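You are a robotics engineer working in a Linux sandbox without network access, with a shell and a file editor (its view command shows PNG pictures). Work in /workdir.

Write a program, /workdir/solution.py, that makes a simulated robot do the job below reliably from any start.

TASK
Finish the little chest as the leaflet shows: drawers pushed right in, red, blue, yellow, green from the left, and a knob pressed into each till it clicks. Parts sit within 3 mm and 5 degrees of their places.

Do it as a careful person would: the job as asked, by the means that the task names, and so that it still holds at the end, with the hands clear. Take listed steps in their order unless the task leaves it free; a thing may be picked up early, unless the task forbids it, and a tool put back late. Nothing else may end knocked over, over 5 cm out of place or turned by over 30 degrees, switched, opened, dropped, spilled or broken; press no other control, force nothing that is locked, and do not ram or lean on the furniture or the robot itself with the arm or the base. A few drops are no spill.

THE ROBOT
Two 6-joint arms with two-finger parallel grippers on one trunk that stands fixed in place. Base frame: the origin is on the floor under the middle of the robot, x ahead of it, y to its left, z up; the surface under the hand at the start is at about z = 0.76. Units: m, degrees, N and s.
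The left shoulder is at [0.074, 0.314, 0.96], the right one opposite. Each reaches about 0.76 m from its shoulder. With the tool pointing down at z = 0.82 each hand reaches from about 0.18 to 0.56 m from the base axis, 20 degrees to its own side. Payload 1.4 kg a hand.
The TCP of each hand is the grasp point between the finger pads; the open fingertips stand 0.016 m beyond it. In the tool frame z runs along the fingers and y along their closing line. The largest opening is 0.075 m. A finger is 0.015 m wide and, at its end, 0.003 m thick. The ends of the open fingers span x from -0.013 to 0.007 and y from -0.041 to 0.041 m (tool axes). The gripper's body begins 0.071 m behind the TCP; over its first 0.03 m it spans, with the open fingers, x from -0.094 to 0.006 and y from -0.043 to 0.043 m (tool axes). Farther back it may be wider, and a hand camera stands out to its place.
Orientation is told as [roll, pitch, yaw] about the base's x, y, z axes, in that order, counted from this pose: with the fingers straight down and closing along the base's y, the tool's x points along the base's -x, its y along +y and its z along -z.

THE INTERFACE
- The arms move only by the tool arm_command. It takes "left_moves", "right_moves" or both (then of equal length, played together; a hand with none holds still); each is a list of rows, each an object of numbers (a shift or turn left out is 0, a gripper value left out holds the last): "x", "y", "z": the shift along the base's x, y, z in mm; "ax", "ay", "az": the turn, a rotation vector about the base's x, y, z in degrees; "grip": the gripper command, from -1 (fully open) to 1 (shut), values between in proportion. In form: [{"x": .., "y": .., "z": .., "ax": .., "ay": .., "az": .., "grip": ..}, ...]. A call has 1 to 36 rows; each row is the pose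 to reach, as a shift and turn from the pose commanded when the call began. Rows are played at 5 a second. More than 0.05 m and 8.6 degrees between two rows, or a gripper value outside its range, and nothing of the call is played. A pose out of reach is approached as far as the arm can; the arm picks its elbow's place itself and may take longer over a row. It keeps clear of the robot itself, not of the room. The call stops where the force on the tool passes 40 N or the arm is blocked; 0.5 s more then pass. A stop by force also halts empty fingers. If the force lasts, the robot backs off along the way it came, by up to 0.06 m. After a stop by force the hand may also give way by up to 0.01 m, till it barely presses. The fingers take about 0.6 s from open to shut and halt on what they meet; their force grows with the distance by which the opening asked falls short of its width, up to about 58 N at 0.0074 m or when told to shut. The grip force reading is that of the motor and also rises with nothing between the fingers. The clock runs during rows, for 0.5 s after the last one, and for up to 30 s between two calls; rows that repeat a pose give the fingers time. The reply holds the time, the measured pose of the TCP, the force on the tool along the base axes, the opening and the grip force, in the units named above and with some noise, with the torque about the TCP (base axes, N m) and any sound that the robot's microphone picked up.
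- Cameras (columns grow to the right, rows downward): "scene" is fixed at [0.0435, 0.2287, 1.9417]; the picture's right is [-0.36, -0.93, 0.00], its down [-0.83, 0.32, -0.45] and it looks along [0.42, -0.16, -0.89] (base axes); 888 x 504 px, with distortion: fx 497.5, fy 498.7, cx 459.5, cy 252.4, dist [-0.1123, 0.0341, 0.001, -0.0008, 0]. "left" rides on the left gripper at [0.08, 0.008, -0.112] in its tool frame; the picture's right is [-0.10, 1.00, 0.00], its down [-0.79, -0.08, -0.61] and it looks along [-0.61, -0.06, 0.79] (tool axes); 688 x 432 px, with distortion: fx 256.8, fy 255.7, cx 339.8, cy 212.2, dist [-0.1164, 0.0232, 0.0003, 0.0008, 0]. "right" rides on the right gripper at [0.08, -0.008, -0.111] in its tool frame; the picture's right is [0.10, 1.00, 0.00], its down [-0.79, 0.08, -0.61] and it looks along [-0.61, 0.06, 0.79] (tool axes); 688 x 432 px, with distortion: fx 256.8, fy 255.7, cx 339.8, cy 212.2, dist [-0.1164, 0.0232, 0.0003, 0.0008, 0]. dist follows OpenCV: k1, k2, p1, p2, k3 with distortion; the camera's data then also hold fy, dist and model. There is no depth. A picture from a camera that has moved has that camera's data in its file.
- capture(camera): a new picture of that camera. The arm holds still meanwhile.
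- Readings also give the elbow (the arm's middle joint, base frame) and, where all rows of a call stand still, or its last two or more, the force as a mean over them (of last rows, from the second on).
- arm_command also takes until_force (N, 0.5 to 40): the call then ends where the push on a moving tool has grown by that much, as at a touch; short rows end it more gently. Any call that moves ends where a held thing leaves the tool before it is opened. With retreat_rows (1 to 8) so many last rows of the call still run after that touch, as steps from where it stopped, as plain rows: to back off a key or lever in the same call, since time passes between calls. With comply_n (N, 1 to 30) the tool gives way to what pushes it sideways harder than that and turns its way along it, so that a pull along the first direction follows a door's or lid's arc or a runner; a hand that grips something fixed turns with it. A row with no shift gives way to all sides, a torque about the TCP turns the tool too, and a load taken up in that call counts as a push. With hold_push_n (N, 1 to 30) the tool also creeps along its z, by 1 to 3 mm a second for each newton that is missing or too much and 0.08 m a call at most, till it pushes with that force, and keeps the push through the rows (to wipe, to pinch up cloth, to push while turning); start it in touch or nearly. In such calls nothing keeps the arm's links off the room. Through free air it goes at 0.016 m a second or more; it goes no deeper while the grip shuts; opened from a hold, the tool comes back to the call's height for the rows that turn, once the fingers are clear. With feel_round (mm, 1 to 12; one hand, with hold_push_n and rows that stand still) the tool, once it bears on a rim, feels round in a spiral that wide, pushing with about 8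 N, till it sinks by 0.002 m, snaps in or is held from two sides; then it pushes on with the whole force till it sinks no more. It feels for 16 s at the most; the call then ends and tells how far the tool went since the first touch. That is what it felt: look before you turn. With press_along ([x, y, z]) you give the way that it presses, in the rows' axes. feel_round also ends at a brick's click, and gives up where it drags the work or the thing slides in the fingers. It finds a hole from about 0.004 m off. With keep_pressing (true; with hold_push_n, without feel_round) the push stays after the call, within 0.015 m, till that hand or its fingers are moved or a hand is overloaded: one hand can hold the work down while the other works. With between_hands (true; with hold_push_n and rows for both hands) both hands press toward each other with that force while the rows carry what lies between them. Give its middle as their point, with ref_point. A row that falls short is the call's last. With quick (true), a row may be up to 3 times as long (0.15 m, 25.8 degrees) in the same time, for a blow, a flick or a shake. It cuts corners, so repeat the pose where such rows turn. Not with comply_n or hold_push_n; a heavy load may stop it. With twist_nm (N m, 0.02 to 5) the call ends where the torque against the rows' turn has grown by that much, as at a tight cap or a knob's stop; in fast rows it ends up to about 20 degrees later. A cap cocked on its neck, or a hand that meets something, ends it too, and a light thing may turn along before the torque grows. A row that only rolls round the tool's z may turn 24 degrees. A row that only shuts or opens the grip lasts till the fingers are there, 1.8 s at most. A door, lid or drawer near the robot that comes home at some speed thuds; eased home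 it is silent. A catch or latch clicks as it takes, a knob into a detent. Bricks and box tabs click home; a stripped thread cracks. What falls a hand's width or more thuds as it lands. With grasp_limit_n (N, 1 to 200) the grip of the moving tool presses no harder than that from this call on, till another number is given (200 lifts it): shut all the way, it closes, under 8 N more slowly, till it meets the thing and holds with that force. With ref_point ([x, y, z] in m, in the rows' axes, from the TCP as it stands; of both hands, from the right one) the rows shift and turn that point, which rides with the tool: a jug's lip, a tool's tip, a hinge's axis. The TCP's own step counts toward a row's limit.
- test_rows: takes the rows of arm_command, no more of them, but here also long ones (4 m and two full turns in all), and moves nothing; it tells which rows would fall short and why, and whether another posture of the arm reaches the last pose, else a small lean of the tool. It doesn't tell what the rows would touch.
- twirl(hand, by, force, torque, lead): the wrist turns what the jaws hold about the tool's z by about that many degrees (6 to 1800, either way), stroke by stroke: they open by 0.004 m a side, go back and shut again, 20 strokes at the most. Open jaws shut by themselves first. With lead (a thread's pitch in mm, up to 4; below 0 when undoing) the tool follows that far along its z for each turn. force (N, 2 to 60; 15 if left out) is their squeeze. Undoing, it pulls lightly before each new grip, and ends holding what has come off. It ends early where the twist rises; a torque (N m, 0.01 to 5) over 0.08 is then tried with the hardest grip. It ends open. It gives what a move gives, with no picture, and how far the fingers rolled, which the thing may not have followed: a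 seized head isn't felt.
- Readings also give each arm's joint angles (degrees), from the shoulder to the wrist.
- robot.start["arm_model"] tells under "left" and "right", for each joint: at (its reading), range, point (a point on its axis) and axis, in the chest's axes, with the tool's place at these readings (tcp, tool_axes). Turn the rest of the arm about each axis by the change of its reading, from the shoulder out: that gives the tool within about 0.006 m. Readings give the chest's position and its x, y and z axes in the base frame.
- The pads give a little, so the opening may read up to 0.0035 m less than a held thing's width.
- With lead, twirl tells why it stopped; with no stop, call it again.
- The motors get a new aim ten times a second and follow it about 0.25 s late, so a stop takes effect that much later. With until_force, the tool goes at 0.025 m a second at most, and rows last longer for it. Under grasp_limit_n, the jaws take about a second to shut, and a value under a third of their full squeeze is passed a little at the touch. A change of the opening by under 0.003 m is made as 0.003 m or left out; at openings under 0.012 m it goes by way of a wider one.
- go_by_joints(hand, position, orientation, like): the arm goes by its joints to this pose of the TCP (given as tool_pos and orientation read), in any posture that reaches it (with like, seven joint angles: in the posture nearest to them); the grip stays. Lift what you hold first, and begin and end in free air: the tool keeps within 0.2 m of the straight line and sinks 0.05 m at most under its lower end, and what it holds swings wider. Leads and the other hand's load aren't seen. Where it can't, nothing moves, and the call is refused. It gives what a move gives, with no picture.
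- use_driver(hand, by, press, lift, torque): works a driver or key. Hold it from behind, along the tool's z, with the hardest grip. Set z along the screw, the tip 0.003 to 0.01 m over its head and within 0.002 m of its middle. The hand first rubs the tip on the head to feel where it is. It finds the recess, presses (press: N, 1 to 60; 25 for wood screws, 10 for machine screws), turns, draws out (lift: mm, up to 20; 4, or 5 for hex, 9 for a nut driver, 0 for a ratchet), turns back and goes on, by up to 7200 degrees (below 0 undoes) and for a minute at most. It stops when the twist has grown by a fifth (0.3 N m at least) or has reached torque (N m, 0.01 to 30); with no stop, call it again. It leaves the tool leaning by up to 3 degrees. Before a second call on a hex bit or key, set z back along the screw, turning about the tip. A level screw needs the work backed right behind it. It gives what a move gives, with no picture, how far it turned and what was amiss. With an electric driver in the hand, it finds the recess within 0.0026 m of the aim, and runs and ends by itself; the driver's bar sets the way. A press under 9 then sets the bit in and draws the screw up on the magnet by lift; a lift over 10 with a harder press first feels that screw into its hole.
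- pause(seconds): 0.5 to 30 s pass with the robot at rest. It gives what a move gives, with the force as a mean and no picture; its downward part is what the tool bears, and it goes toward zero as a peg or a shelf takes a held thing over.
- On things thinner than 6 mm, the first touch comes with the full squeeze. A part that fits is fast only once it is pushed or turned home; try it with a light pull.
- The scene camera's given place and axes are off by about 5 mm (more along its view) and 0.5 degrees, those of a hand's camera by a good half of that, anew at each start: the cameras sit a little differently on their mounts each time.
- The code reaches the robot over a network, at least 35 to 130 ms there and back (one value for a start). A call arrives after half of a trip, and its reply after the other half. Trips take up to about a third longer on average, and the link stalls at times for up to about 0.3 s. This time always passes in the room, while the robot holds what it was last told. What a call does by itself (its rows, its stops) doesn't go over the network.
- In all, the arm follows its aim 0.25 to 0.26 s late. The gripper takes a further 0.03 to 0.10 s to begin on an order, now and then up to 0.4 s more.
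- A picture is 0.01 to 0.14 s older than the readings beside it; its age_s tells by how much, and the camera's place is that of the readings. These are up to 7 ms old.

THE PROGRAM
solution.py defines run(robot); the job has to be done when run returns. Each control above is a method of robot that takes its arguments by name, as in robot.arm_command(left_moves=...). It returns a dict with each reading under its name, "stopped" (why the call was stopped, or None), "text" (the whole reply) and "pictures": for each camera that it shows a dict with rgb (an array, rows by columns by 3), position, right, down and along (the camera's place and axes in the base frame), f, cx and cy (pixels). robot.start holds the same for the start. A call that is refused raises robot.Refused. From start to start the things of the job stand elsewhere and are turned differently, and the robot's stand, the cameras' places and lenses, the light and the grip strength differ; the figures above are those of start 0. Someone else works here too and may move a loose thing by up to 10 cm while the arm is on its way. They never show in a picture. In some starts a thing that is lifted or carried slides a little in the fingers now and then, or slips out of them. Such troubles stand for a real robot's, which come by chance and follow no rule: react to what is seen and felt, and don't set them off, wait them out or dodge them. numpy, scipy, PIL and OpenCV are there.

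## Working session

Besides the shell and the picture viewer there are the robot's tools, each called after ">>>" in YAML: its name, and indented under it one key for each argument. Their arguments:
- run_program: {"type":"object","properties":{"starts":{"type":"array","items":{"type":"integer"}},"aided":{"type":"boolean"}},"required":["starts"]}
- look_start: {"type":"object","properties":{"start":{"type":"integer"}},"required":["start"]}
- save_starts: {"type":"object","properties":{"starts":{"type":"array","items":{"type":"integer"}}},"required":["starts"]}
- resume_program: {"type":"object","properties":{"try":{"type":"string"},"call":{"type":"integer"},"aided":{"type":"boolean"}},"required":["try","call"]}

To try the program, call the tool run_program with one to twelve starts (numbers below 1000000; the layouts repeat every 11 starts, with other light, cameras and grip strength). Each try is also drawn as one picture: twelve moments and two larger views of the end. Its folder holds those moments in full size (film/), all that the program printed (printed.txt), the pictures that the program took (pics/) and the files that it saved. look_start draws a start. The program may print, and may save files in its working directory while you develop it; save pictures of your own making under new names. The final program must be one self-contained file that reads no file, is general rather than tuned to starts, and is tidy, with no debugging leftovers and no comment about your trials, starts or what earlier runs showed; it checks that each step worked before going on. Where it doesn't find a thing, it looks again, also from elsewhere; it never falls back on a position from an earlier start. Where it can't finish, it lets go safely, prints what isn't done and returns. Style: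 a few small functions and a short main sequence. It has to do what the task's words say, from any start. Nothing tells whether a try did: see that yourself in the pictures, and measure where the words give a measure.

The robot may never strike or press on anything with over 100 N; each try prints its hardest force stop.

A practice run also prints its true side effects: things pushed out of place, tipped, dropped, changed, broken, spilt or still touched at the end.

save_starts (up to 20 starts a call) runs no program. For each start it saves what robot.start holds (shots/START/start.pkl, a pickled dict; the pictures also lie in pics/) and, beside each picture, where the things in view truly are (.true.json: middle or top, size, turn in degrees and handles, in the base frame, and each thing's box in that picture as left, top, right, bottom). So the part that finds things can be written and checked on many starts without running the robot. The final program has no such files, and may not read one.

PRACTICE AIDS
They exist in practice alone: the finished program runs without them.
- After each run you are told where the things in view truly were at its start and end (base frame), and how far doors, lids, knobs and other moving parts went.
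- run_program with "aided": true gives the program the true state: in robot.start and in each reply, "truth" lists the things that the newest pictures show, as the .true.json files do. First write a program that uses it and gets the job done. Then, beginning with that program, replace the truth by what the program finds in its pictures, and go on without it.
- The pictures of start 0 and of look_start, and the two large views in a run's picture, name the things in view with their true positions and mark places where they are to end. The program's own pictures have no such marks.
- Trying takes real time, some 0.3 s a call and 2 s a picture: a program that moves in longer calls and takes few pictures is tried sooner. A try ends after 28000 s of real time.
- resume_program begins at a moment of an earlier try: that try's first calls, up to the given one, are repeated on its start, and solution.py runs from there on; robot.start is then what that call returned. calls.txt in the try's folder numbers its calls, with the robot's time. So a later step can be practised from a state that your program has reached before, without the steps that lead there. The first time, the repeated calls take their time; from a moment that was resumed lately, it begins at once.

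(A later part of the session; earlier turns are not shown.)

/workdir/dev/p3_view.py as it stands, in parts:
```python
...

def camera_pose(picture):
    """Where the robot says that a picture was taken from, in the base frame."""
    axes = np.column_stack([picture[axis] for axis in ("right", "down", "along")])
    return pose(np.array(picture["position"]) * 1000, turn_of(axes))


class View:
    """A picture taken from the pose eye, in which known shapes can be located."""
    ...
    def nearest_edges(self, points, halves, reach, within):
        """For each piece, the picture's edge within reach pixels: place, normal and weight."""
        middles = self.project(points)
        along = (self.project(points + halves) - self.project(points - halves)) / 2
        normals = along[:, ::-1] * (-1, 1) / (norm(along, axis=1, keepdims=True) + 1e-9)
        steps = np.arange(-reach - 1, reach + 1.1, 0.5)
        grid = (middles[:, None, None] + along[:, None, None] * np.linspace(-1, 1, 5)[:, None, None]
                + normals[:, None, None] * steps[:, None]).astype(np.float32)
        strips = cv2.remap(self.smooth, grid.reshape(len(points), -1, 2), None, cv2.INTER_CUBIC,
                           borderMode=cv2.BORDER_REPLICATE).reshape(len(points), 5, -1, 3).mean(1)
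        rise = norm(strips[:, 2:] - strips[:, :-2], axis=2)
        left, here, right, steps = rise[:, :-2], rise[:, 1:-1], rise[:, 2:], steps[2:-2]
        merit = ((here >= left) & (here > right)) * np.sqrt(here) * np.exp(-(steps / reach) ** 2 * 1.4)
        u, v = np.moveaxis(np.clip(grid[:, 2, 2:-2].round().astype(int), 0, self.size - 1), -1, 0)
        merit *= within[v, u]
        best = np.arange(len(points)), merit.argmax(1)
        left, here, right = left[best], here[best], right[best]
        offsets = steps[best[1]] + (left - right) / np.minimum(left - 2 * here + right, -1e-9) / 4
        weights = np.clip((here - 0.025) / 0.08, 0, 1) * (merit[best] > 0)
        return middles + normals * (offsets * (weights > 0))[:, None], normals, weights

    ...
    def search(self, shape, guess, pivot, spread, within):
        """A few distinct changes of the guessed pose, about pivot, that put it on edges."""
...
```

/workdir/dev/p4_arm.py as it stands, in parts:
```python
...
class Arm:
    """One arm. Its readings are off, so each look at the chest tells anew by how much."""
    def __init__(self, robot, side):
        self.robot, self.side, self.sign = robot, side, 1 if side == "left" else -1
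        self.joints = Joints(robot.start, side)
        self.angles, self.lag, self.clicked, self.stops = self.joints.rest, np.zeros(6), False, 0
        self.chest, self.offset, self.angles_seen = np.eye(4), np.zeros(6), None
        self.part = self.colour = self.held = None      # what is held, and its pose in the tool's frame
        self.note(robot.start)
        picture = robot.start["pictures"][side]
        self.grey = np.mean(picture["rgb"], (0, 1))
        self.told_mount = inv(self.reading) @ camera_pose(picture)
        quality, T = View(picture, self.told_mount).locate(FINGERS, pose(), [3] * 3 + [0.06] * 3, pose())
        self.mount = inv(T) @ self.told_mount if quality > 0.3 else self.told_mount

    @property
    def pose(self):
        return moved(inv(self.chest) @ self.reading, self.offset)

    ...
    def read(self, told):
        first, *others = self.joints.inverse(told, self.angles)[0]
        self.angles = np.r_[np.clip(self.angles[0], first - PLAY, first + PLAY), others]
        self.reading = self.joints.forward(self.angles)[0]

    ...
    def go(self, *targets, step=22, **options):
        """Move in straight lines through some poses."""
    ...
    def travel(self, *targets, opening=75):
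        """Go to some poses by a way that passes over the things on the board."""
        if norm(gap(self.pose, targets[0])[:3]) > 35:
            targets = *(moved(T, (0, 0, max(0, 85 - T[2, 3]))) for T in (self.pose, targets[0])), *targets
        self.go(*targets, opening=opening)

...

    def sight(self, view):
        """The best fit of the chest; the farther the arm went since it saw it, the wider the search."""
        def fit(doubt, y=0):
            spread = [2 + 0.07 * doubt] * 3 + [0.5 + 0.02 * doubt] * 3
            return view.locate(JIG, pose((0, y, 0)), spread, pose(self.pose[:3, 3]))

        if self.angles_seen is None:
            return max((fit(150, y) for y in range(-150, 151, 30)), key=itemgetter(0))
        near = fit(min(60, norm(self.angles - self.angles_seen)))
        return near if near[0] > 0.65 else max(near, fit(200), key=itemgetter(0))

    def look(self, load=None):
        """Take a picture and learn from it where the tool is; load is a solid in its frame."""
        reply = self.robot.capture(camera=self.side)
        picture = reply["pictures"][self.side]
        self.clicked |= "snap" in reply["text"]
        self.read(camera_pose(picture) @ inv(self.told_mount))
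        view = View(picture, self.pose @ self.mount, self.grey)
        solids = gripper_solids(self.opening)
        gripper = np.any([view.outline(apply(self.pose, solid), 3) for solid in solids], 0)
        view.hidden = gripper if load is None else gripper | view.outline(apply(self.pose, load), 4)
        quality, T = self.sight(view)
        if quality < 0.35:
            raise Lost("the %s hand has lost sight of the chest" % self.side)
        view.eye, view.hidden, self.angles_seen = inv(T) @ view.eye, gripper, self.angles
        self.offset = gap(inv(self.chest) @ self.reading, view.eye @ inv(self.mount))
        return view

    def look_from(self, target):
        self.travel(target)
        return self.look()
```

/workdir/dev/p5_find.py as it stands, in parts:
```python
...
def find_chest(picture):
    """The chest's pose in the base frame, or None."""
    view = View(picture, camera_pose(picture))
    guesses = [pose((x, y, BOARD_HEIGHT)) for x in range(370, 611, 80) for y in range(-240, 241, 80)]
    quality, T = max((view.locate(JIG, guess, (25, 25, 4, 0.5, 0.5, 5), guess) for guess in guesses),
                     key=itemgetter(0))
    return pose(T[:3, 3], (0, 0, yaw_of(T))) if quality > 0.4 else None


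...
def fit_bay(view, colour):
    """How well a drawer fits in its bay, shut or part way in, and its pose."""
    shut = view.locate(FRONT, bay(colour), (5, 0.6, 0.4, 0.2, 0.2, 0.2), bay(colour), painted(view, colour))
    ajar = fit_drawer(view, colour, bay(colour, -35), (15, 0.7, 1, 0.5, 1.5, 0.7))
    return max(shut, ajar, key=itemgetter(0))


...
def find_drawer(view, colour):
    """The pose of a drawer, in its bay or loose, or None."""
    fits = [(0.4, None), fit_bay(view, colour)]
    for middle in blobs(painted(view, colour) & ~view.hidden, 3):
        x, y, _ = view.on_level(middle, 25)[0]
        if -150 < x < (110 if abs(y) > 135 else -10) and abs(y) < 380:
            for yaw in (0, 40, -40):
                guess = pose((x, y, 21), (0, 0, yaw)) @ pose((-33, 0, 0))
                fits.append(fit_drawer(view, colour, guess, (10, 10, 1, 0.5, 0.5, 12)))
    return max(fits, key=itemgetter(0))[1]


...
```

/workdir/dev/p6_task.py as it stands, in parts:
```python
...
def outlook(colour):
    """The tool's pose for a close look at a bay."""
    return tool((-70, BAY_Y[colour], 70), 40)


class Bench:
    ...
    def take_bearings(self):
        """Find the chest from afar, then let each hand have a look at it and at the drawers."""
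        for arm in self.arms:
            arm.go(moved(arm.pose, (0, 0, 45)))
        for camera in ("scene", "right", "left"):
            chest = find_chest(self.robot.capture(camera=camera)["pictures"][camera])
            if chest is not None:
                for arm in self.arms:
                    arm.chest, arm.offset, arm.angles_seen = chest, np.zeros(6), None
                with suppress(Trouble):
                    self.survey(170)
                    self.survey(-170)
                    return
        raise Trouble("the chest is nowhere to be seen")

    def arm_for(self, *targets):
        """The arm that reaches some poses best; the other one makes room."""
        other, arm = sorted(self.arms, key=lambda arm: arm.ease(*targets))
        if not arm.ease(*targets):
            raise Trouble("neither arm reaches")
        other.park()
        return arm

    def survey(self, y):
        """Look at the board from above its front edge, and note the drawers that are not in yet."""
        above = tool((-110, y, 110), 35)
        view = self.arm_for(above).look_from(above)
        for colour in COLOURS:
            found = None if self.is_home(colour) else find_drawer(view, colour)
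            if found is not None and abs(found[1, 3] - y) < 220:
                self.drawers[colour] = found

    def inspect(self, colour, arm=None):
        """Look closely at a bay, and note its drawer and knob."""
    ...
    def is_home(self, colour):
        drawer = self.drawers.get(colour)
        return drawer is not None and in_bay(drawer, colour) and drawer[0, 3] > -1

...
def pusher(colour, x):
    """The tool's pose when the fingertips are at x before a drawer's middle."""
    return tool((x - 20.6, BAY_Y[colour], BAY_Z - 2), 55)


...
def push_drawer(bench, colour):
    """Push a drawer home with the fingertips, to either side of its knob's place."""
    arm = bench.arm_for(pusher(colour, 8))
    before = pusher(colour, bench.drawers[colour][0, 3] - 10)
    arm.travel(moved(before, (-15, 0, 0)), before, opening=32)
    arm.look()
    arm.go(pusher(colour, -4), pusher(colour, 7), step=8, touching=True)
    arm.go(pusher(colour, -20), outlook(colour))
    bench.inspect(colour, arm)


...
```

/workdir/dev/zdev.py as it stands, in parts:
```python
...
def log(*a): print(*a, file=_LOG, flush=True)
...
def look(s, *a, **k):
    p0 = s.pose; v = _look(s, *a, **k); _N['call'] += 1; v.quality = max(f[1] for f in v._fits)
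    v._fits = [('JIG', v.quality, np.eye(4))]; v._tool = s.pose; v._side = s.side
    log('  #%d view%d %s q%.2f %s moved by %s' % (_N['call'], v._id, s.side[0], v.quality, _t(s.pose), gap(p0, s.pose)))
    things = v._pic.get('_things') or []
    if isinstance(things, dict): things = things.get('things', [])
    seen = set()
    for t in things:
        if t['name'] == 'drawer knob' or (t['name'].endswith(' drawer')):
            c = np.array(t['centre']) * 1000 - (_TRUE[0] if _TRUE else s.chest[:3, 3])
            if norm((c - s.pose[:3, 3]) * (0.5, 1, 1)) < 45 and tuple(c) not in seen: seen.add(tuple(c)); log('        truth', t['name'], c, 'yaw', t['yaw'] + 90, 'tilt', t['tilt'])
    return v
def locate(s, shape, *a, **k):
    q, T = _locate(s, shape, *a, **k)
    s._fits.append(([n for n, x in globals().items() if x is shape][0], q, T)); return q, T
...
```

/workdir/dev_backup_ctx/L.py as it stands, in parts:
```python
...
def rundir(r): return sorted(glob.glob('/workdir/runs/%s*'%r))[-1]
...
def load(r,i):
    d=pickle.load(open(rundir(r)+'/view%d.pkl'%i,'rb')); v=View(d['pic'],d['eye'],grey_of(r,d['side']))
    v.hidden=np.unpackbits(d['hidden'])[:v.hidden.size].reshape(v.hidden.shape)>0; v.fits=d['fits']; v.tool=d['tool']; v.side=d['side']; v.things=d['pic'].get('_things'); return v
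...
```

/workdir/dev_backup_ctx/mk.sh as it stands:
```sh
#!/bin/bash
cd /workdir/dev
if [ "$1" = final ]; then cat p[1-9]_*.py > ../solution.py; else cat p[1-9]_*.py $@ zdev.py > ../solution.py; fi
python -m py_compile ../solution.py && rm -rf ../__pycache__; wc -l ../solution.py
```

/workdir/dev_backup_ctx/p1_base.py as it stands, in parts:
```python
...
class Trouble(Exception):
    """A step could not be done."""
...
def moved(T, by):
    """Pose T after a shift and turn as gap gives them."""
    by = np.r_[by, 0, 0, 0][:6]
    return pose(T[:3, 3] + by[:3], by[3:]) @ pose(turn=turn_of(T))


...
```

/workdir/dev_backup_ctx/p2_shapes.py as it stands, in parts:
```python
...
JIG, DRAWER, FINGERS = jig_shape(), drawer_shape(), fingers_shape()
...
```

```bash
cd /workdir/dev; cat > b10.py <<'EOF'
from L import *
import re
def cal(pic,told,rgb=None):
    v=View(dict(pic,rgb=pic['rgb'] if rgb is None else rgb),told)
    F=[v.locate(FINGERS, pose(told[:3,2]*d), [3] * 3 + [0.06] * 3, pose()) for d in range(-16,17,4)]
    q,T=max(F,key=itemgetter(0)); return '%.2f %-17s'%(q,T[:3,3])
for r in sys.argv[1:]:
    st=pickle.load(open(rundir(r)+'/start.pkl','rb'))
    class R: start=st
    L=open(rundir(r)+'/log.txt').read().split('\n')
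    for side in ('left','right'):
        a=Arm(R,side); pic=st['pictures'][side]; ids=[]
        for p,l in zip(L,L[1:]):
            pass
        w=None
        for l in L:
            m=re.search(r' %s n\d+ .* w(\d+\.\d)'%side[0],l)
            if m: w=float(m.group(1))
            m=re.search(r'view(\d+) %s'%side[0],l)
            if m and w>74: ids.append(int(m.group(1)))
        V=[load(r,i).rgb for i in ids[:2]]
        print(r[4:],side[0],'old',(a.told_mount@inv(a.mount))[:3,3],'|',cal(pic,a.told_mount),*[cal(pic,a.told_mount,x) for x in V],'| max',cal(pic,a.told_mount,np.max([pic['rgb']]+V[:1],0)),flush=True)
EOF
export OMP_NUM_THREADS=1 OPENBLAS_NUM_THREADS=1; timeout 550 python b10.py 030_start103 030_start109 030_start200 030_start201 030_start202 030_start203 030_start204 030_start205 > a.out & timeout 550 python b10.py 028_start2{0,1,2,3,4,5,6,7} > b.out; wait; cat a.out b.out
```

```text
start103 l old [-5.3  0.6  0. ] | 0.90 [-5.5  0.6  0.4]  | max 0.90 [-5.5  0.6  0.4] 
start103 r old [ 0.6 -0.3  0.5] | 0.66 [ 3.   1.2 -9.9]  0.75 [ 2.7  1.1 -9.3]  0.65 [ 2.4  1.2 -8.3]  | max 0.79 [  3.    1.2 -10. ]
start109 l old [ 0.4  0.1 -1.7] | 0.85 [ 0.7 -0.  -2.7]  0.77 [ 0.7  0.  -2.6]  0.77 [ 1.1 -0.2 -3.4]  | max 0.84 [ 0.7 -0.  -2.7] 
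start109 r old [-0.4 -0.7 -6.8] | 0.84 [-0.3 -0.7 -7.2]  0.75 [-0.4 -0.6 -7. ]  0.72 [-0.6 -0.7 -6.7]  | max 0.83 [-0.4 -0.7 -7.1] 
start200 l old [ 1.3  0.8 -3.5] | 0.93 [ 1.4  0.8 -3.9]  0.78 [ 1.4  0.9 -3.9]  0.79 [ 1.2  0.7 -3. ]  | max 0.92 [ 1.4  0.8 -3.9] 
start200 r old [-1.5 -1.7 -4.3] | 0.87 [-1.3 -1.6 -4.8]  0.75 [-1.  -1.4 -4.9]  0.75 [-1.3 -1.7 -4.8]  | max 0.88 [-1.2 -1.6 -5. ] 
start201 l old [-4.8  1.5  0.5] | 0.91 [-4.8  1.5  0.7]  0.75 [-4.5  1.4  0.5]  0.79 [-4.5  1.4  0.5]  | max 0.86 [-4.7  1.5  0.7] 
start201 r old [-3.7 -0.8  0.9] | 0.80 [-0.5 -2.5 -4.1]  0.83 [-0.7 -2.4 -3.1]  0.75 [-0.9 -2.5 -3.3]  | max 0.88 [-0.6 -2.5 -3.9] 
start202 l old [-1.7  1.3  4.1] | 0.91 [-1.9  1.3  4.4]  0.83 [-1.9  1.3  4.4]  0.85 [-2.   1.4  4.5]  | max 0.90 [-1.8  1.3  4.4] 
start202 r old [-4.5  1.8 -0.5] | 0.71 [-4.5  1.8 -0.5]  0.79 [-4.4  1.8 -0.8]  0.71 [-4.5  1.8 -0.7]  | max 0.81 [-4.5  1.7 -0.5] 
start203 l old [ 3.  -0.2 -3.2] | 0.89 [ 3.4 -0.3 -4.3]  0.73 [ 3.5 -0.4 -4.1]  0.76 [ 3.  -0.1 -3.3]  | max 0.87 [ 3.4 -0.3 -4.4] 
start203 r old [ 1.1  0.7 -0.3] | 0.79 [ 1.1  0.7 -0.3]  0.69 [0.8 0.8 0.7]     0.74 [0.8 0.7 0.3]     | max 0.81 [ 1.3  0.7 -0.8] 
start204 l old [-0.2 -1.7  0.6] | 0.87 [-0.3 -1.7  1.1]  0.76 [-0.1 -1.7  0.5]  0.77 [-0.3 -1.8  0.9]  | max 0.86 [-0.4 -1.6  0.9] 
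start204 r old [-2.3 -0.2  4.9] | 0.84 [-2.6 -0.2  5.8]  0.74 [-2.5 -0.1  5.7]  0.83 [-2.7 -0.2  6.2]  | max 0.85 [-2.5 -0.2  5.3] 
start205 l old [-2.5 -0.6 -1.3] | 0.87 [-2.5 -0.6 -1.3]  0.80 [-2.7 -0.5 -1.1]  0.79 [-2.3 -0.7 -1.7]  | max 0.88 [-2.7 -0.6 -1. ] 
start205 r old [-1.2 -1.8 -3.8] | 0.85 [-1.1 -1.8 -4. ]  0.67 [-1.5 -1.6 -2.3]  0.72 [-1.8 -1.9 -2.8]  | max 0.83 [-1.5 -1.9 -3.5] 
start20 l old [ 1.4  0.7 -1.4] | 0.84 [ 1.6  0.7 -1.9]  0.72 [ 1.7  0.6 -2.2]  0.80 [ 1.1  0.6 -1. ]  | max 0.84 [ 1.6  0.7 -1.9] 
start20 r old [-0.4 -1.4  1.2] | 0.82 [-0.4 -1.4  1.2]  0.63 [-1.4 -1.6  3.5]  0.79 [-0.6 -1.5  1.7]  | max 0.86 [-0.7 -1.6  1.4] 
start21 l old [-3.7  3.6  0.2] | 0.87 [-4.   3.7  0.9]  0.78 [-4.2  3.8  1.2]  0.80 [-4.1  3.6  1.1]  | max 0.92 [-4.   3.7  0.8] 
start21 r old [-1.6 -0.8 -2.8] | 0.82 [-1.6 -0.8 -2.8]  0.62 [-1.3 -0.8 -3.7]  0.71 [-1.6 -0.8 -2.9]  | max 0.80 [-1.7 -0.7 -2.8] 
start22 l old [-4.4  0.9 -5.6] | 0.87 [-4.3  0.9 -6. ]  0.71 [-4.1  0.8 -5.9]  0.73 [-4.2  0.8 -5.8]  | max 0.86 [-4.3  0.9 -6. ] 
start22 r old [ 1.8 -0.6  0. ] | 0.86 [ 1.9 -0.6 -0.2]  0.58 [ 1.8 -0.6  0.3]  0.70 [ 1.3 -0.7  1.4]  | max 0.88 [ 1.9 -0.6 -0.2] 
start23 l old [-4.1  2.6  2.9] | 0.91 [-4.2  2.6  3.2]  0.80 [-4.   2.5  3.1]  0.84 [-4.1  2.5  3.5]  | max 0.91 [-4.1  2.6  3.1] 
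start23 r old [-4.3  0.9 -1. ] | 0.86 [-4.3  0.9 -1. ]  0.63 [-4.4  0.9 -0.6]  0.66 [-4.6  0.9 -0.4]  | max 0.83 [-4.4  0.9 -0.7] 
start24 l old [-0.1  2.1  0.9] | 0.87 [-0.1  2.1  0.9]  0.79 [0.2 2.  1.3]     0.82 [0.3 2.  1. ]     | max 0.86 [0.  2.1 1. ]    
start24 r old [ 0.5 -1.7 -0.7] | 0.89 [ 0.5 -1.7 -0.7]  0.85 [ 0.4 -1.6 -0.6]  0.87 [ 0.3 -1.6 -0.4]  | max 0.92 [ 0.5 -1.7 -0.7] 
start25 l old [-2.1 -2.9 -1.2] | 0.84 [-2.1 -2.9 -1.2]  0.74 [-1.8 -3.  -1.6]  0.63 [-1.7 -2.9 -2.1]  | max 0.82 [-2.3 -2.8 -0.6] 
start25 r old [-1.9  0.9 -2.9] | 0.67 [-1.3  0.9 -4.5]  0.55 [ 0.2  0.5 -8.6]  0.67 [-1.1  1.2 -6.2]  | max 0.69 [-1.3  0.9 -4.6] 
start26 l old [-0.1 -2.7 -1.3] | 0.83 [ 0.4 -2.8 -2.6]  0.77 [ 0.2 -2.6 -2.3]  0.73 [ 0.2 -2.6 -2.5]  | max 0.80 [ 0.1 -2.6 -2. ] 
start26 r old [-3.2  3.7  2.2] | 0.76 [-4.8  4.3  7. ]  0.76 [-4.4  4.1  6. ]  0.76 [-5.2  4.4  7.1]  | max 0.78 [-4.6  4.2  6.9] 
start27 l old [-0.1 -1.  -1.8] | 0.86 [ 0.1 -0.9 -2.6]  0.78 [-0.  -0.9 -2.5]  0.72 [-0.5 -1.  -1.6]  | max 0.84 [-0.2 -0.9 -2. ] 
start27 r old [ 0.6 -1.8 -4. ] | 0.77 [ 1.  -1.7 -5. ]  0.68 [ 0.6 -1.6 -3.8]  0.78 [ 1.  -1.7 -4.7]  | max 0.85 [ 1.  -1.7 -4.9] 
```

```bash
cd /workdir/dev; python - <<'EOF'
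def sub(f, a, b):
    s = open(f).read()
    assert s.count(a) == 1, (f, a, s.count(a))
    open(f, 'w').write(s.replace(a, b))
sub('p4_arm.py', '''        self.told_mount = inv(self.reading) @ camera_pose(picture)
        quality, T = View(picture, self.told_mount).locate(FINGERS, pose(), [3] * 3 + [0.06] * 3, pose())
        self.mount = inv(T) @ self.told_mount if quality > 0.3 else self.told_mount
''', '''        self.mount = self.told_mount = inv(self.reading) @ camera_pose(picture)
''')
sub('p4_arm.py', '''    def sight(self, view):
''', '''    def calibrate(self, picture):
        """Learn how the camera sits from the open fingers, which alone are dark in two pictures."""
        brightest = np.maximum(picture["rgb"], self.robot.start["pictures"][self.side]["rgb"])
        view = View(dict(picture, rgb=brightest), self.told_mount)
        guesses = [pose(self.told_mount[:3, 2] * farther) for farther in range(-16, 17, 4)]
        quality, T = best(view.locate(FINGERS, guess, [3] * 3 + [0.06] * 3, pose()) for guess in guesses)
        if quality > 0.45:
            self.mount = inv(T) @ self.told_mount

    def sight(self, view):
''')
sub('p4_arm.py', '''        view = View(picture, self.pose @ self.mount, self.grey)
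''', '''        if self.angles_seen is None:
            self.calibrate(picture)
        view = View(picture, self.pose @ self.mount, self.grey)
''')
sub('p4_arm.py', "max((fit(150, y) for y in range(-150, 151, 30)), key=itemgetter(0))", "best(fit(150, y) for y in range(-150, 151, 30))")
sub('p4_arm.py', "max(near, fit(200), key=itemgetter(0))", "best([near, fit(200)])")
sub('p3_view.py', "return max(fits, key=itemgetter(0))", "return best(fits)")
sub('p3_view.py', '''        best = np.arange(len(points)), merit.argmax(1)
        left, here, right = left[best], here[best], right[best]
        offsets = steps[best[1]] + (left - right) / np.minimum(left - 2 * here + right, -1e-9) / 4
        weights = np.clip((here - 0.025) / 0.08, 0, 1) * (merit[best] > 0)
''', '''        peak = np.arange(len(points)), merit.argmax(1)
        left, here, right = left[peak], here[peak], right[peak]
        offsets = steps[peak[1]] + (left - right) / np.minimum(left - 2 * here + right, -1e-9) / 4
        weights = np.clip((here - 0.025) / 0.08, 0, 1) * (merit[peak] > 0)
''')
sub('p3_view.py', '''def camera_pose(picture):
''', '''def best(fits):
    """The best of some fits, each a quality and a pose."""
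    return max(fits, key=itemgetter(0))


def camera_pose(picture):
''')
sub('p5_find.py', '''    quality, T = max((view.locate(JIG, guess, (25, 25, 4, 0.5, 0.5, 5), guess) for guess in guesses),
                     key=itemgetter(0))
''', '''    quality, T = best(view.locate(JIG, guess, (25, 25, 4, 0.5, 0.5, 5), guess) for guess in guesses)
''')
sub('p5_find.py', "max(shut, ajar, key=itemgetter(0))", "best([shut, ajar])")
sub('p5_find.py', "max(fits, key=itemgetter(0))[1]", "best(fits)[1]")
sub('p5_find.py', "return max(fits, key=itemgetter(0))", "return best(fits)")
sub('p5_find.py', "quality > 0.4 else None", "quality > 0.5 else None")
sub('p5_find.py', "(25, 25, 4, 0.5, 0.5, 5)", "(25, 25, 6, 1, 1, 5)")
sub('p6_task.py', '''    before = pusher(colour, bench.drawers[colour][0, 3] - 10)
    arm.travel(moved(before, (-15, 0, 0)), before, opening=32)
    arm.look()
    arm.go(pusher(colour, -4), pusher(colour, 7), step=8, touching=True)
    arm.go(pusher(colour, -20), outlook(colour))
    bench.inspect(colour, arm)
''', '''    for beyond in (7, 14, 21):
        before = pusher(colour, bench.drawers[colour][0, 3] - 10)
        arm.travel(moved(before, (-15, 0, 0)), before, opening=32)
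        arm.look()
        arm.go(pusher(colour, -4), pusher(colour, beyond), step=8, touching=True)
        arm.go(pusher(colour, -20), outlook(colour))
        bench.inspect(colour, arm)
        if colour not in bench.drawers or bench.is_home(colour):
            return
    raise Trouble("the %s drawer does not go right in" % colour)
''')
sub('zdev.py', '''    v._fits = [('JIG', v.quality, np.eye(4))];''', '''    if getattr(s, '_m', None) is not s.mount: s._m = s.mount; log('mount', s.side, (s.told_mount @ inv(s.mount))[:3, 3], max(f[1] for f in _VIEWS[-2]._fits) if _VIEWS[-2] is not None and _VIEWS[-2]._fits else '')
    v._fits = [('JIG', v.quality, np.eye(4))];''')
EOF
grep -n "best\b" p[1-6]_*.py | grep -v "best(" ; grep -n "partial\|itemgetter" p[1-6]_*.py; awk 'length > 110 {print FILENAME": "FNR": "length": "$0}' p[1-6]_*.py; ./mk.sh
```

```text
p3_view.py:6:    """The best of some fits, each a quality and a pose."""
p3_view.py:169:        """The best fit of a shape; spread tells how far it may be shifted and turned about pivot."""
p4_arm.py:175:        """The best fit of the chest; the farther the arm went since it saw it, the wider the search."""
p6_task.py:108:        """The arm that reaches some poses best; the other one makes room."""
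p1_base.py:9:from functools import cached_property, partial
p1_base.py:11:from operator import itemgetter
p3_view.py:7:    return max(fits, key=itemgetter(0))
p5_find.py:90:    return [T[:3, 3] for quality, T in sorted(fits, key=itemgetter(0), reverse=True) if quality > 0.42]
1242 ../solution.py
```

```bash
cd /workdir/dev; python - <<'EOF'
def sub(f, a, b):
    s = open(f).read()
    assert s.count(a) == 1, (f, a, s.count(a))
    open(f, 'w').write(s.replace(a, b))
sub('p1_base.py', "cached_property, partial", "cached_property")
sub('p5_find.py', "quality > 0.5 else None", "quality > 0.45 else None")
sub('p6_task.py', '''                with suppress(Trouble):
                    self.survey(170)
                    self.survey(-170)
                    return
''', '''                with suppress(Trouble):
                    for arm in self.arms:
                        self.survey(170 * arm.sign, arm)
                    return
''')
sub('p6_task.py', "def survey(self, y):", "def survey(self, y, arm=None):")
sub('p6_task.py', "view = self.arm_for(above).look_from(above)", "view = (arm or self.arm_for(above)).look_from(above)")
EOF
./mk.sh
```

```text
1242 ../solution.py
```

>>> run_program:
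  starts: [103,102,114,206,207,208,209,210]

```text
start 103: the program ran to its end; ended at 415 s after 233 calls; force stops 0; side effects: none; picture: runs/031_start103/film.png
truly, at the start (base frame, m): red drawer middle [0.418, -0.32, 0.821], turned -90.0 degrees; blue drawer middle [0.418, -0.405, 0.821], turned -90.0 degrees; yellow drawer middle [0.418, 0.08, 0.821], turned -90.0 degrees; green drawer middle [0.418, 0.165, 0.821], turned -90.0 degrees; drawer knob middle [0.518, 0.155, 0.832], turned -90.0 degrees; drawer knob middle [0.518, 0.09, 0.832], turned -90.0 degrees; drawer knob middle [0.518, -0.33, 0.832], turned -90.0 degrees; paint cup middle [0.57, 0.35, 0.79], turned -90.0 degrees; chest work board middle [0.455, -0.12, 0.805], turned -90.0 degrees; small chest middle [0.495, -0.12, 0.834], turned -90.0 degrees; mixing cup middle [0.582, 0.258, 0.795], turned -90.0 degrees; drying box door middle [0.651, -0.326, 0.887], turned to 0.0 degrees (shut 0.0, open 110.0); glue bowl middle [0.57, 0.465, 0.78], turned -90.0 degrees; bead bowl middle [0.7, 0.24, 0.783], turned -90.0 degrees; bead jar lid middle [0.72, 0.36, 0.847], turned -90.0 degrees; bead jar middle [0.72, 0.36, 0.805], turned -90.0 degrees
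truly, at the end (base frame, m): red drawer middle [0.493, -0.029, 0.839], turned -90.0 degrees; blue drawer middle [0.493, -0.09, 0.839], turned -90.0 degrees; yellow drawer middle [0.493, -0.151, 0.839], turned -90.0 degrees; green drawer middle [0.493, -0.212, 0.839], turned -90.0 degrees; drawer knob middle [0.453, -0.09, 0.839], turned -90.0 degrees; drawer knob middle [0.453, -0.029, 0.839], turned -90.0 degrees; drawer knob middle [0.453, -0.212, 0.839], turned -90.0 degrees; drawer knob middle [0.453, -0.15, 0.839], turned -90.0 degrees; drying box plug middle [0.57, -0.698, 0.92], turned -180.0 degrees; paint cup middle [0.57, 0.35, 0.79], turned -90.0 degrees; mixing cup middle [0.582, 0.258, 0.795], turned -90.0 degrees; glue bowl middle [0.57, 0.465, 0.78], turned -90.0 degrees; drying box knob middle [0.644, -0.504, 0.84], turned to -35.0 degrees (shut -35.0, open 35.0); drying box cord middle [0.622, -0.64, 0.791]; 34 mm flat brush middle [0.328, 0.652, 0.774], turned -155.0 degrees; bead jar lid middle [0.72, 0.36, 0.847], turned -90.0 degrees
truly, parts that move: drying box door turns from 0 (shut) to 110 (open) degrees: 0 at the start, 0 to 0 on the way, 0 at the end; drying box knob turns from -35 (shut) to 35 (open) degrees: -35 at the start, -35 to -35 on the way, -35 at the end
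The chest is finished.

start 102: the program ran to its end; ended at 451 s after 222 calls; force stops 0; side effects: none; picture: runs/031_start102/film.png
truly, at the start (base frame, m): red drawer middle [0.418, -0.27, 0.821], turned -90.0 degrees; blue drawer middle [0.418, -0.355, 0.821], turned -90.0 degrees; yellow drawer middle [0.418, 0.13, 0.821], turned -90.0 degrees; green drawer middle [0.418, 0.215, 0.821], turned -90.0 degrees; drawer knob middle [0.518, 0.205, 0.832], turned -90.0 degrees; drawer knob middle [0.518, 0.14, 0.832], turned -90.0 degrees; drawer knob middle [0.518, -0.28, 0.832], turned -90.0 degrees; drawer knob middle [0.518, -0.345, 0.832], turned -90.0 degrees; mixing cup middle [0.582, 0.308, 0.795], turned -90.0 degrees; paint cup middle [0.57, 0.4, 0.79], turned -90.0 degrees; drying box plug middle [0.57, -0.648, 0.92], turned -180.0 degrees; glue bowl middle [0.57, 0.515, 0.78], turned -90.0 degrees; bead bowl middle [0.7, 0.29, 0.783], turned -90.0 degrees; drying box cord middle [0.622, -0.59, 0.791]; bead jar lid middle [0.72, 0.41, 0.847], turned -90.0 degrees; bead jar middle [0.72, 0.41, 0.805], turned -90.0 degrees
truly, at the end (base frame, m): red drawer middle [0.493, 0.021, 0.839], turned -90.0 degrees; blue drawer middle [0.493, -0.04, 0.839], turned -90.0 degrees; yellow drawer middle [0.493, -0.101, 0.839], turned -90.0 degrees; green drawer middle [0.493, -0.163, 0.839], turned -90.0 degrees; drawer knob middle [0.453, -0.04, 0.839], turned -90.0 degrees; drawer knob middle [0.453, 0.021, 0.839], turned -90.0 degrees; drawer knob middle [0.453, -0.163, 0.839], turned -90.0 degrees; drawer knob middle [0.453, -0.101, 0.839], turned -90.0 degrees; drying box plug middle [0.57, -0.648, 0.92], turned -180.0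 degrees; paint cup middle [0.57, 0.4, 0.79], turned -90.0 degrees; mixing cup middle [0.582, 0.308, 0.795], turned -90.0 degrees; glue bowl middle [0.57, 0.515, 0.78], turned -90.0 degrees; drying box knob middle [0.644, -0.454, 0.84], turned to -35.0 degrees (shut -35.0, open 35.0); drying box cord middle [0.622, -0.59, 0.791]; bead jar lid middle [0.72, 0.41, 0.847], turned -90.0 degrees; drying box door middle [0.651, -0.276, 0.887], turned to 0.0 degrees (shut 0.0, open 110.0)
truly, parts that move: drying box knob turns from -35 (shut) to 35 (open) degrees: -35 at the start, -35 to -35 on the way, -35 at the end; drying box door turns from 0 (shut) to 110 (open) degrees: 0 at the start, 0 to 0 on the way, 0 at the end
Trouble: the blue drawer is not where it was
The chest is finished.

start 114: the program ran to its end; ended at 400 s after 226 calls; force stops 0; side effects: none; picture: runs/031_start114/film.png
truly, at the start (base frame, m): red drawer middle [0.418, -0.32, 0.821], turned -90.0 degrees; blue drawer middle [0.418, -0.405, 0.821], turned -90.0 degrees; yellow drawer middle [0.418, 0.08, 0.821], turned -90.0 degrees; green drawer middle [0.418, 0.165, 0.821], turned -90.0 degrees; drawer knob middle [0.518, 0.155, 0.832], turned -90.0 degrees; drawer knob middle [0.518, 0.09, 0.832], turned -90.0 degrees; drawer knob middle [0.518, -0.33, 0.832], turned -90.0 degrees; paint cup middle [0.57, 0.35, 0.79], turned -90.0 degrees; chest work board middle [0.455, -0.12, 0.805], turned -90.0 degrees; small chest middle [0.495, -0.12, 0.834], turned -90.0 degrees; mixing cup middle [0.582, 0.258, 0.795], turned -90.0 degrees; drying box door middle [0.651, -0.326, 0.887], turned to 0.0 degrees (shut 0.0, open 110.0); glue bowl middle [0.57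, 0.465, 0.78], turned -90.0 degrees; drying box knob middle [0.644, -0.504, 0.84], turned to -35.0 degrees (shut -35.0, open 35.0); bead bowl middle [0.7, 0.24, 0.783], turned -90.0 degrees; bead jar lid middle [0.72, 0.36, 0.847], turned -90.0 degrees
truly, at the end (base frame, m): red drawer middle [0.493, -0.028, 0.839], turned -90.0 degrees; blue drawer middle [0.493, -0.09, 0.839], turned -90.0 degrees; yellow drawer middle [0.493, -0.15, 0.839], turned -90.0 degrees; green drawer middle [0.493, -0.211, 0.839], turned -90.0 degrees; drawer knob middle [0.453, -0.09, 0.839], turned -90.0 degrees; drawer knob middle [0.453, -0.028, 0.839], turned -90.0 degrees; drawer knob middle [0.453, -0.211, 0.839], turned -90.0 degrees; drawer knob middle [0.453, -0.15, 0.839], turned -90.0 degrees; drying box plug middle [0.57, -0.698, 0.92], turned -180.0 degrees; paint cup middle [0.57, 0.35, 0.79], turned -90.0 degrees; mixing cup middle [0.582, 0.258, 0.795], turned -90.0 degrees; glue bowl middle [0.57, 0.465, 0.78], turned -90.0 degrees; drying box knob middle [0.644, -0.504, 0.84], turned to -35.0 degrees (shut -35.0, open 35.0); drying box cord middle [0.622, -0.64, 0.791]; 34 mm flat brush middle [0.328, 0.652, 0.774], turned -155.0 degrees; bead jar lid middle [0.72, 0.36, 0.847], turned -90.0 degrees
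truly, parts that move: drying box door turns from 0 (shut) to 110 (open) degrees: 0 at the start, 0 to 0 on the way, 0 at the end; drying box knob turns from -35 (shut) to 35 (open) degrees: -35 at the start, -35 to -35 on the way, -35 at the end
The chest is finished.

start 206: the program ran to its end; ended at 397 s after 199 calls; force stops 0; side effects: none; picture: runs/031_start206/film.png
truly, at the start (base frame, m): red drawer middle [0.418, -0.17, 0.821], turned -90.0 degrees; blue drawer middle [0.418, -0.255, 0.821], turned -90.0 degrees; yellow drawer middle [0.418, 0.23, 0.821], turned -90.0 degrees; green drawer middle [0.418, 0.315, 0.821], turned -90.0 degrees; drawer knob middle [0.518, 0.305, 0.832], turned -90.0 degrees; drawer knob middle [0.518, 0.24, 0.832], turned -90.0 degrees; drawer knob middle [0.518, -0.18, 0.832], turned -90.0 degrees; drawer knob middle [0.518, -0.245, 0.832], turned -90.0 degrees; mixing cup middle [0.582, 0.408, 0.795], turned -90.0 degrees; drying box knob middle [0.644, -0.354, 0.84], turned to -35.0 degrees (shut -35.0, open 35.0); paint cup middle [0.57, 0.5, 0.79], turned -90.0 degrees; drying box door middle [0.651, -0.176, 0.887], turned to 0.0 degrees (shut 0.0, open 110.0); chest work board middle [0.455, 0.03, 0.805], turned -90.0 degrees; small chest middle [0.495, 0.03, 0.834], turned -90.0 degrees; drying box plug middle [0.57, -0.548, 0.92], turned -180.0 degrees; drying box cord middle [0.622, -0.49, 0.791]
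truly, at the end (base frame, m): red drawer middle [0.493, 0.122, 0.839], turned -90.0 degrees; blue drawer middle [0.493, 0.061, 0.839], turned -90.0 degrees; yellow drawer middle [0.493, 0.0, 0.839], turned -90.0 degrees; green drawer middle [0.493, -0.061, 0.839], turned -90.0 degrees; drawer knob middle [0.453, 0.061, 0.839], turned -90.0 degrees; drawer knob middle [0.453, 0.122, 0.839], turned -90.0 degrees; drawer knob middle [0.453, -0.061, 0.839], turned -90.0 degrees; drawer knob middle [0.453, 0.0, 0.839], turned -90.0 degrees; drying box plug middle [0.57, -0.548, 0.92], turned -180.0 degrees; paint cup middle [0.57, 0.5, 0.79], turned -90.0 degrees; mixing cup middle [0.582, 0.408, 0.795], turned -90.0 degrees; glue bowl middle [0.57, 0.615, 0.78], turned -90.0 degrees; drying box cord middle [0.622, -0.49, 0.791]; drying box knob middle [0.644, -0.354, 0.84], turned to -35.0 degrees (shut -35.0, open 35.0); bead jar lid middle [0.72, 0.51, 0.847], turned -90.0 degrees; 34 mm flat brush middle [0.328, 0.802, 0.774], turned -155.0 degrees
truly, parts that move: drying box knob turns from -35 (shut) to 35 (open) degrees: -35 at the start, -35 to -35 on the way, -35 at the end; drying box door turns from 0 (shut) to 110 (open) degrees: 0 at the start, 0 to 0 on the way, 0 at the end
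The chest is finished.

start 207: the program ran to its end; ended at 445 s after 224 calls; force stops 0; side effects: none; picture: runs/031_start207/film.png
truly, at the start (base frame, m): red drawer middle [0.418, -0.22, 0.821], turned -90.0 degrees; blue drawer middle [0.418, -0.305, 0.821], turned -90.0 degrees; yellow drawer middle [0.418, 0.18, 0.821], turned -90.0 degrees; green drawer middle [0.418, 0.265, 0.821], turned -90.0 degrees; drawer knob middle [0.518, 0.255, 0.832], turned -90.0 degrees; drawer knob middle [0.518, 0.19, 0.832], turned -90.0 degrees; drawer knob middle [0.518, -0.23, 0.832], turned -90.0 degrees; drawer knob middle [0.518, -0.295, 0.832], turned -90.0 degrees; mixing cup middle [0.582, 0.358, 0.795], turned -90.0 degrees; paint cup middle [0.57, 0.45, 0.79], turned -90.0 degrees; drying box door middle [0.651, -0.226, 0.887], turned to 0.0 degrees (shut 0.0, open 110.0); drying box knob middle [0.644, -0.404, 0.84], turned to -35.0 degrees (shut -35.0, open 35.0); chest work board middle [0.455, -0.02, 0.805], turned -90.0 degrees; small chest middle [0.495, -0.02, 0.834], turned -90.0 degrees; bead bowl middle [0.7, 0.34, 0.783], turned -90.0 degrees; glue bowl middle [0.57, 0.565, 0.78], turned -90.0 degrees
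truly, at the end (base frame, m): red drawer middle [0.493, 0.072, 0.839], turned -90.0 degrees; blue drawer middle [0.493, 0.01, 0.839], turned -90.0 degrees; yellow drawer middle [0.493, -0.051, 0.839], turned -90.0 degrees; green drawer middle [0.493, -0.112, 0.839], turned -90.0 degrees; drawer knob middle [0.453, 0.01, 0.839], turned -90.0 degrees; drawer knob middle [0.453, 0.072, 0.839], turned -90.0 degrees; drawer knob middle [0.453, -0.112, 0.839], turned -90.0 degrees; drawer knob middle [0.453, -0.051, 0.839], turned -90.0 degrees; drying box plug middle [0.57, -0.598, 0.92], turned -180.0 degrees; paint cup middle [0.57, 0.45, 0.79], turned -90.0 degrees; mixing cup middle [0.582, 0.358, 0.795], turned -90.0 degrees; glue bowl middle [0.57, 0.565, 0.78], turned -90.0 degrees; drying box cord middle [0.622, -0.54, 0.791]; drying box knob middle [0.644, -0.404, 0.84], turned to -35.0 degrees (shut -35.0, open 35.0); bead jar lid middle [0.72, 0.46, 0.847], turned -90.0 degrees; 34 mm flat brush middle [0.328, 0.752, 0.774], turned -155.0 degrees
truly, parts that move: drying box door turns from 0 (shut) to 110 (open) degrees: 0 at the start, 0 to 0 on the way, 0 at the end; drying box knob turns from -35 (shut) to 35 (open) degrees: -35 at the start, -35 to -35 on the way, -35 at the end
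The chest is finished.

start 208: the program ran to its end; ended at 437 s after 219 calls; force stops 0; side effects: none; picture: runs/031_start208/film.png
truly, at the start (base frame, m): red drawer middle [0.418, -0.22, 0.821], turned -90.0 degrees; blue drawer middle [0.418, -0.305, 0.821], turned -90.0 degrees; yellow drawer middle [0.418, 0.18, 0.821], turned -90.0 degrees; green drawer middle [0.418, 0.265, 0.821], turned -90.0 degrees; drawer knob middle [0.518, 0.255, 0.832], turned -90.0 degrees; drawer knob middle [0.518, 0.19, 0.832], turned -90.0 degrees; drawer knob middle [0.518, -0.23, 0.832], turned -90.0 degrees; drawer knob middle [0.518, -0.295, 0.832], turned -90.0 degrees; mixing cup middle [0.582, 0.358, 0.795], turned -90.0 degrees; paint cup middle [0.57, 0.45, 0.79], turned -90.0 degrees; drying box door middle [0.651, -0.226, 0.887], turned to 0.0 degrees (shut 0.0, open 110.0); drying box knob middle [0.644, -0.404, 0.84], turned to -35.0 degrees (shut -35.0, open 35.0); chest work board middle [0.455, -0.02, 0.805], turned -90.0 degrees; small chest middle [0.495, -0.02, 0.834], turned -90.0 degrees; bead bowl middle [0.7, 0.34, 0.783], turned -90.0 degrees; drying box plug middle [0.57, -0.598, 0.92], turned -180.0 degrees
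truly, at the end (base frame, m): red drawer middle [0.493, 0.071, 0.839], turned -90.0 degrees; blue drawer middle [0.493, 0.01, 0.839], turned -90.0 degrees; yellow drawer middle [0.493, -0.05, 0.839], turned -90.0 degrees; green drawer middle [0.493, -0.112, 0.839], turned -90.0 degrees; drawer knob middle [0.453, 0.01, 0.839], turned -90.0 degrees; drawer knob middle [0.453, 0.071, 0.839], turned -90.0 degrees; drawer knob middle [0.453, -0.112, 0.839], turned -90.0 degrees; drawer knob middle [0.453, -0.05, 0.839], turned -90.0 degrees; drying box plug middle [0.57, -0.598, 0.92], turned -180.0 degrees; paint cup middle [0.57, 0.45, 0.79], turned -90.0 degrees; mixing cup middle [0.582, 0.358, 0.795], turned -90.0 degrees; glue bowl middle [0.57, 0.565, 0.78], turned -90.0 degrees; drying box knob middle [0.644, -0.404, 0.84], turned to -35.0 degrees (shut -35.0, open 35.0); drying box cord middle [0.622, -0.54, 0.791]; 34 mm flat brush middle [0.328, 0.752, 0.774], turned -155.0 degrees; bead jar lid middle [0.72, 0.46, 0.847], turned -90.0 degrees
truly, parts that move: drying box door turns from 0 (shut) to 110 (open) degrees: 0 at the start, 0 to 0 on the way, 0 at the end; drying box knob turns from -35 (shut) to 35 (open) degrees: -35 at the start, -35 to -35 on the way, -35 at the end
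Trouble: the yellow drawer is not where it was
The chest is finished.

start 209: the program ran to its end; ended at 404 s after 211 calls; force stops 0; side effects: none; picture: runs/031_start209/film.png
truly, at the start (base frame, m): red drawer middle [0.418, -0.12, 0.821], turned -90.0 degrees; blue drawer middle [0.418, -0.205, 0.821], turned -90.0 degrees; yellow drawer middle [0.418, 0.28, 0.821], turned -90.0 degrees; green drawer middle [0.418, 0.365, 0.821], turned -90.0 degrees; drawer knob middle [0.518, 0.355, 0.832], turned -90.0 degrees; drawer knob middle [0.518, 0.29, 0.832], turned -90.0 degrees; drawer knob middle [0.518, -0.13, 0.832], turned -90.0 degrees; drawer knob middle [0.518, -0.195, 0.832], turned -90.0 degrees; drying box knob middle [0.644, -0.304, 0.84], turned to -35.0 degrees (shut -35.0, open 35.0); drying box plug middle [0.57, -0.498, 0.92], turned -180.0 degrees; drying box cord middle [0.622, -0.44, 0.791]; paint cup middle [0.57, 0.55, 0.79], turned -90.0 degrees; drying box door middle [0.651, -0.126, 0.887], turned to 0.0 degrees (shut 0.0, open 110.0); 34 mm flat brush middle [0.328, 0.852, 0.774], turned -155.0 degrees; glue bowl middle [0.57, 0.665, 0.78], turned -90.0 degrees; mixing cup middle [0.582, 0.458, 0.795], turned -90.0 degrees
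truly, at the end (base frame, m): red drawer middle [0.493, 0.172, 0.839], turned -90.0 degrees; blue drawer middle [0.493, 0.111, 0.839], turned -90.0 degrees; yellow drawer middle [0.493, 0.05, 0.839], turned -90.0 degrees; green drawer middle [0.493, -0.012, 0.839], turned -90.0 degrees; drawer knob middle [0.453, 0.111, 0.839], turned -90.0 degrees; drawer knob middle [0.453, 0.172, 0.839], turned -90.0 degrees; drawer knob middle [0.453, -0.012, 0.839], turned -90.0 degrees; drawer knob middle [0.453, 0.05, 0.839], turned -90.0 degrees; drying box plug middle [0.57, -0.498, 0.92], turned -180.0 degrees; paint cup middle [0.57, 0.55, 0.79], turned -90.0 degrees; mixing cup middle [0.582, 0.458, 0.795], turned -90.0 degrees; glue bowl middle [0.57, 0.665, 0.78], turned -90.0 degrees; drying box knob middle [0.644, -0.304, 0.84], turned to -35.0 degrees (shut -35.0, open 35.0); drying box cord middle [0.622, -0.44, 0.791]; bead jar lid middle [0.72, 0.56, 0.847], turned -90.0 degrees; 34 mm flat brush middle [0.328, 0.852, 0.774], turned -155.0 degrees
truly, parts that move: drying box knob turns from -35 (shut) to 35 (open) degrees: -35 at the start, -35 to -35 on the way, -35 at the end; drying box door turns from 0 (shut) to 110 (open) degrees: 0 at the start, 0 to 0 on the way, 0 at the end
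The chest is finished.

start 210: the program ran to its end; ended at 458 s after 242 calls; force stops 0; side effects: none; picture: runs/031_start210/film.png
truly, at the start (base frame, m): red drawer middle [0.468, -0.22, 0.821], turned -90.0 degrees; blue drawer middle [0.468, -0.305, 0.821], turned -90.0 degrees; yellow drawer middle [0.468, 0.18, 0.821], turned -90.0 degrees; green drawer middle [0.468, 0.265, 0.821], turned -90.0 degrees; drawer knob middle [0.568, 0.255, 0.832], turned -90.0 degrees; drawer knob middle [0.568, 0.19, 0.832], turned -90.0 degrees; drawer knob middle [0.568, -0.23, 0.832], turned -90.0 degrees; drawer knob middle [0.568, -0.295, 0.832], turned -90.0 degrees; mixing cup middle [0.632, 0.358, 0.795], turned -90.0 degrees; drying box door middle [0.701, -0.226, 0.887], turned to 0.0 degrees (shut 0.0, open 110.0); chest work board middle [0.505, -0.02, 0.805], turned -90.0 degrees; drying box knob middle [0.694, -0.404, 0.84], turned to -35.0 degrees (shut -35.0, open 35.0); small chest middle [0.545, -0.02, 0.834], turned -90.0 degrees; glue bowl middle [0.62, 0.565, 0.78], turned -90.0 degrees; drying box plug middle [0.62, -0.598, 0.92], turned -180.0 degrees; bead bowl middle [0.75, 0.34, 0.783], turned -90.0 degrees
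truly, at the end (base frame, m): red drawer middle [0.543, 0.072, 0.839], turned -90.0 degrees; blue drawer middle [0.543, 0.01, 0.839], turned -90.0 degrees; yellow drawer middle [0.543, -0.051, 0.839], turned -90.0 degrees; green drawer middle [0.543, -0.112, 0.839], turned -90.0 degrees; drawer knob middle [0.503, 0.01, 0.839], turned -90.0 degrees; drawer knob middle [0.503, 0.072, 0.839], turned -90.0 degrees; drawer knob middle [0.503, -0.112, 0.839], turned -90.0 degrees; drawer knob middle [0.503, -0.051, 0.839], turned -90.0 degrees; drying box plug middle [0.62, -0.598, 0.92], turned -180.0 degrees; paint cup middle [0.62, 0.45, 0.79], turned -90.0 degrees; mixing cup middle [0.632, 0.358, 0.795], turned -90.0 degrees; drying box knob middle [0.694, -0.404, 0.84], turned to -35.0 degrees (shut -35.0, open 35.0); drying box cord middle [0.672, -0.54, 0.791]; glue bowl middle [0.62, 0.565, 0.78], turned -90.0 degrees; drying box door middle [0.701, -0.226, 0.887], turned to 0.0 degrees (shut 0.0, open 110.0); bead jar lid middle [0.77, 0.46, 0.847], turned -90.0 degrees
truly, parts that move: drying box door turns from 0 (shut) to 110 (open) degrees: 0 at the start, 0 to 0 on the way, 0 at the end; drying box knob turns from -35 (shut) to 35 (open) degrees: -35 at the start, -35 to -35 on the way, -35 at the end
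The chest is finished.
```

```bash
cd /workdir/dev; cat > nm.py <<'EOF'
import sys,re,glob,numpy as np
for d in sorted(sum([glob.glob('/workdir/runs/%s*'%r) for r in sys.argv[1:]],[])):
    t=open(d+'/log.txt').read(); L=t.split('\n')
    q=[float(x) for x in re.findall(r'view\d+ . q(\d\.\d+)',t)]
    F=[np.linalg.norm([float(x) for x in m.split()]) for m in re.findall(r' F\[([^\]]*)\]',t)]
    mq=[round(float(x),2) for x in re.findall(r'^mount \w+ \[.*\] (\S+)',t,re.M)]
    dr=[len(re.findall(r'^depth',s.split('< insert_drawer')[0],re.M)) for s in t.split('> insert_drawer')[1:]]
    kn=[len(re.findall(r'^depth',s.split('> press_knob')[0],re.M)) for s in t.split('> insert_knob')[1:]]
    pu=[len(re.findall('= fit_bay',re.split(r'\n> ',s)[0])) for s in t.split('> push_drawer')[1:]]
    td=[(m[0],[round(float(x)) for x in re.findall(r'-?\d+\.\d',m[1])]) for m in re.findall(r'> take_drawer \(\w+, (\w+), (.*)\)',t)]
    odd=[(c,p[0],p[1],p[5]) for c,p in td if abs(p[0]+74)>6 or abs(p[5])>6 or min(abs(abs(p[1])-200),abs(abs(p[1])-285))>6]
    print(d.split('/')[-1],'mq',mq,'qmin',min(q),'Fmax %.0f'%max(F),'dr',*dr,'pu',*pu,'kn',*kn,'snap',t.count('snap'),odd or '',set(re.findall(r'^! \w+ (.*)',t,re.M)) or '')
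EOF
python nm.py 030 031
```

```text
030_start103 mq [] qmin 0.6 Fmax 5 dr 1 pu 1 1 1 1 1 1 1 1 1 1 1 kn snap 0  {'giving up at the red drawer'}
030_start109 mq [] qmin 0.65 Fmax 14 dr 1 1 2 1 pu 1 1 1 1 kn 1 1 1 2 snap 4  
030_start200 mq [] qmin 0.62 Fmax 14 dr 1 1 1 1 pu 1 1 1 1 kn 1 1 1 3 snap 4  
030_start201 mq [] qmin 0.65 Fmax 12 dr 1 1 1 1 pu 1 1 1 1 1 1 1 1 kn 2 2 1 1 snap 4  
030_start202 mq [] qmin 0.63 Fmax 15 dr 1 1 1 1 pu 1 1 1 1 kn 1 1 1 1 snap 4 [('green', -76, 120, 0)] 
030_start203 mq [] qmin 0.72 Fmax 18 dr 1 1 1 1 pu 1 1 1 1 kn 1 1 1 1 snap 4 [('green', -76, 120, 0)] 
030_start204 mq [] qmin 0.72 Fmax 18 dr 1 1 1 1 pu 1 1 1 1 kn 1 1 1 1 snap 4 [('red', -85, -118, -11)] {'the red drawer is not where it was'}
030_start205 mq [] qmin 0.67 Fmax 15 dr 1 1 1 1 pu 1 1 1 1 kn 1 1 1 1 snap 4  
031_start102 mq [0.88, 0.67] qmin 0.62 Fmax 17 dr 1 1 1 1 pu 1 1 1 1 kn 1 1 1 1 snap 4 [('blue', -68, -189, -2)] {'the blue drawer is not where it was'}
031_start103 mq [0.88, 0.85] qmin 0.64 Fmax 20 dr 1 1 1 1 pu 1 1 1 1 kn 1 1 1 1 snap 4 [('green', -76, 240, 0)] 
031_start114 mq [0.8, 0.77] qmin 0.73 Fmax 19 dr 1 1 1 1 pu 1 1 1 1 kn 1 1 1 2 snap 4 [('green', -76, 100, 0)] 
031_start206 mq [0.9, 0.9] qmin 0.69 Fmax 13 dr 1 1 1 1 pu 1 1 1 1 kn 1 1 1 1 snap 4  
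031_start207 mq [0.76, 0.78] qmin 0.71 Fmax 17 dr 1 1 1 1 pu 1 1 1 1 kn 1 3 1 1 snap 4  
031_start208 mq [0.9, 0.82] qmin 0.67 Fmax 16 dr 1 1 1 1 pu 1 1 1 1 kn 1 1 1 2 snap 4 [('yellow', -77, 155, 2)] {'the yellow drawer is not where it was'}
031_start209 mq [0.88, 0.87] qmin 0.71 Fmax 15 dr 1 1 1 1 pu 1 1 1 1 kn 1 1 1 1 snap 4  
031_start210 mq [0.76, 0.81] qmin 0.53 Fmax 15 dr 1 1 1 1 pu 1 1 1 1 kn 1 2 1 1 snap 4  
```

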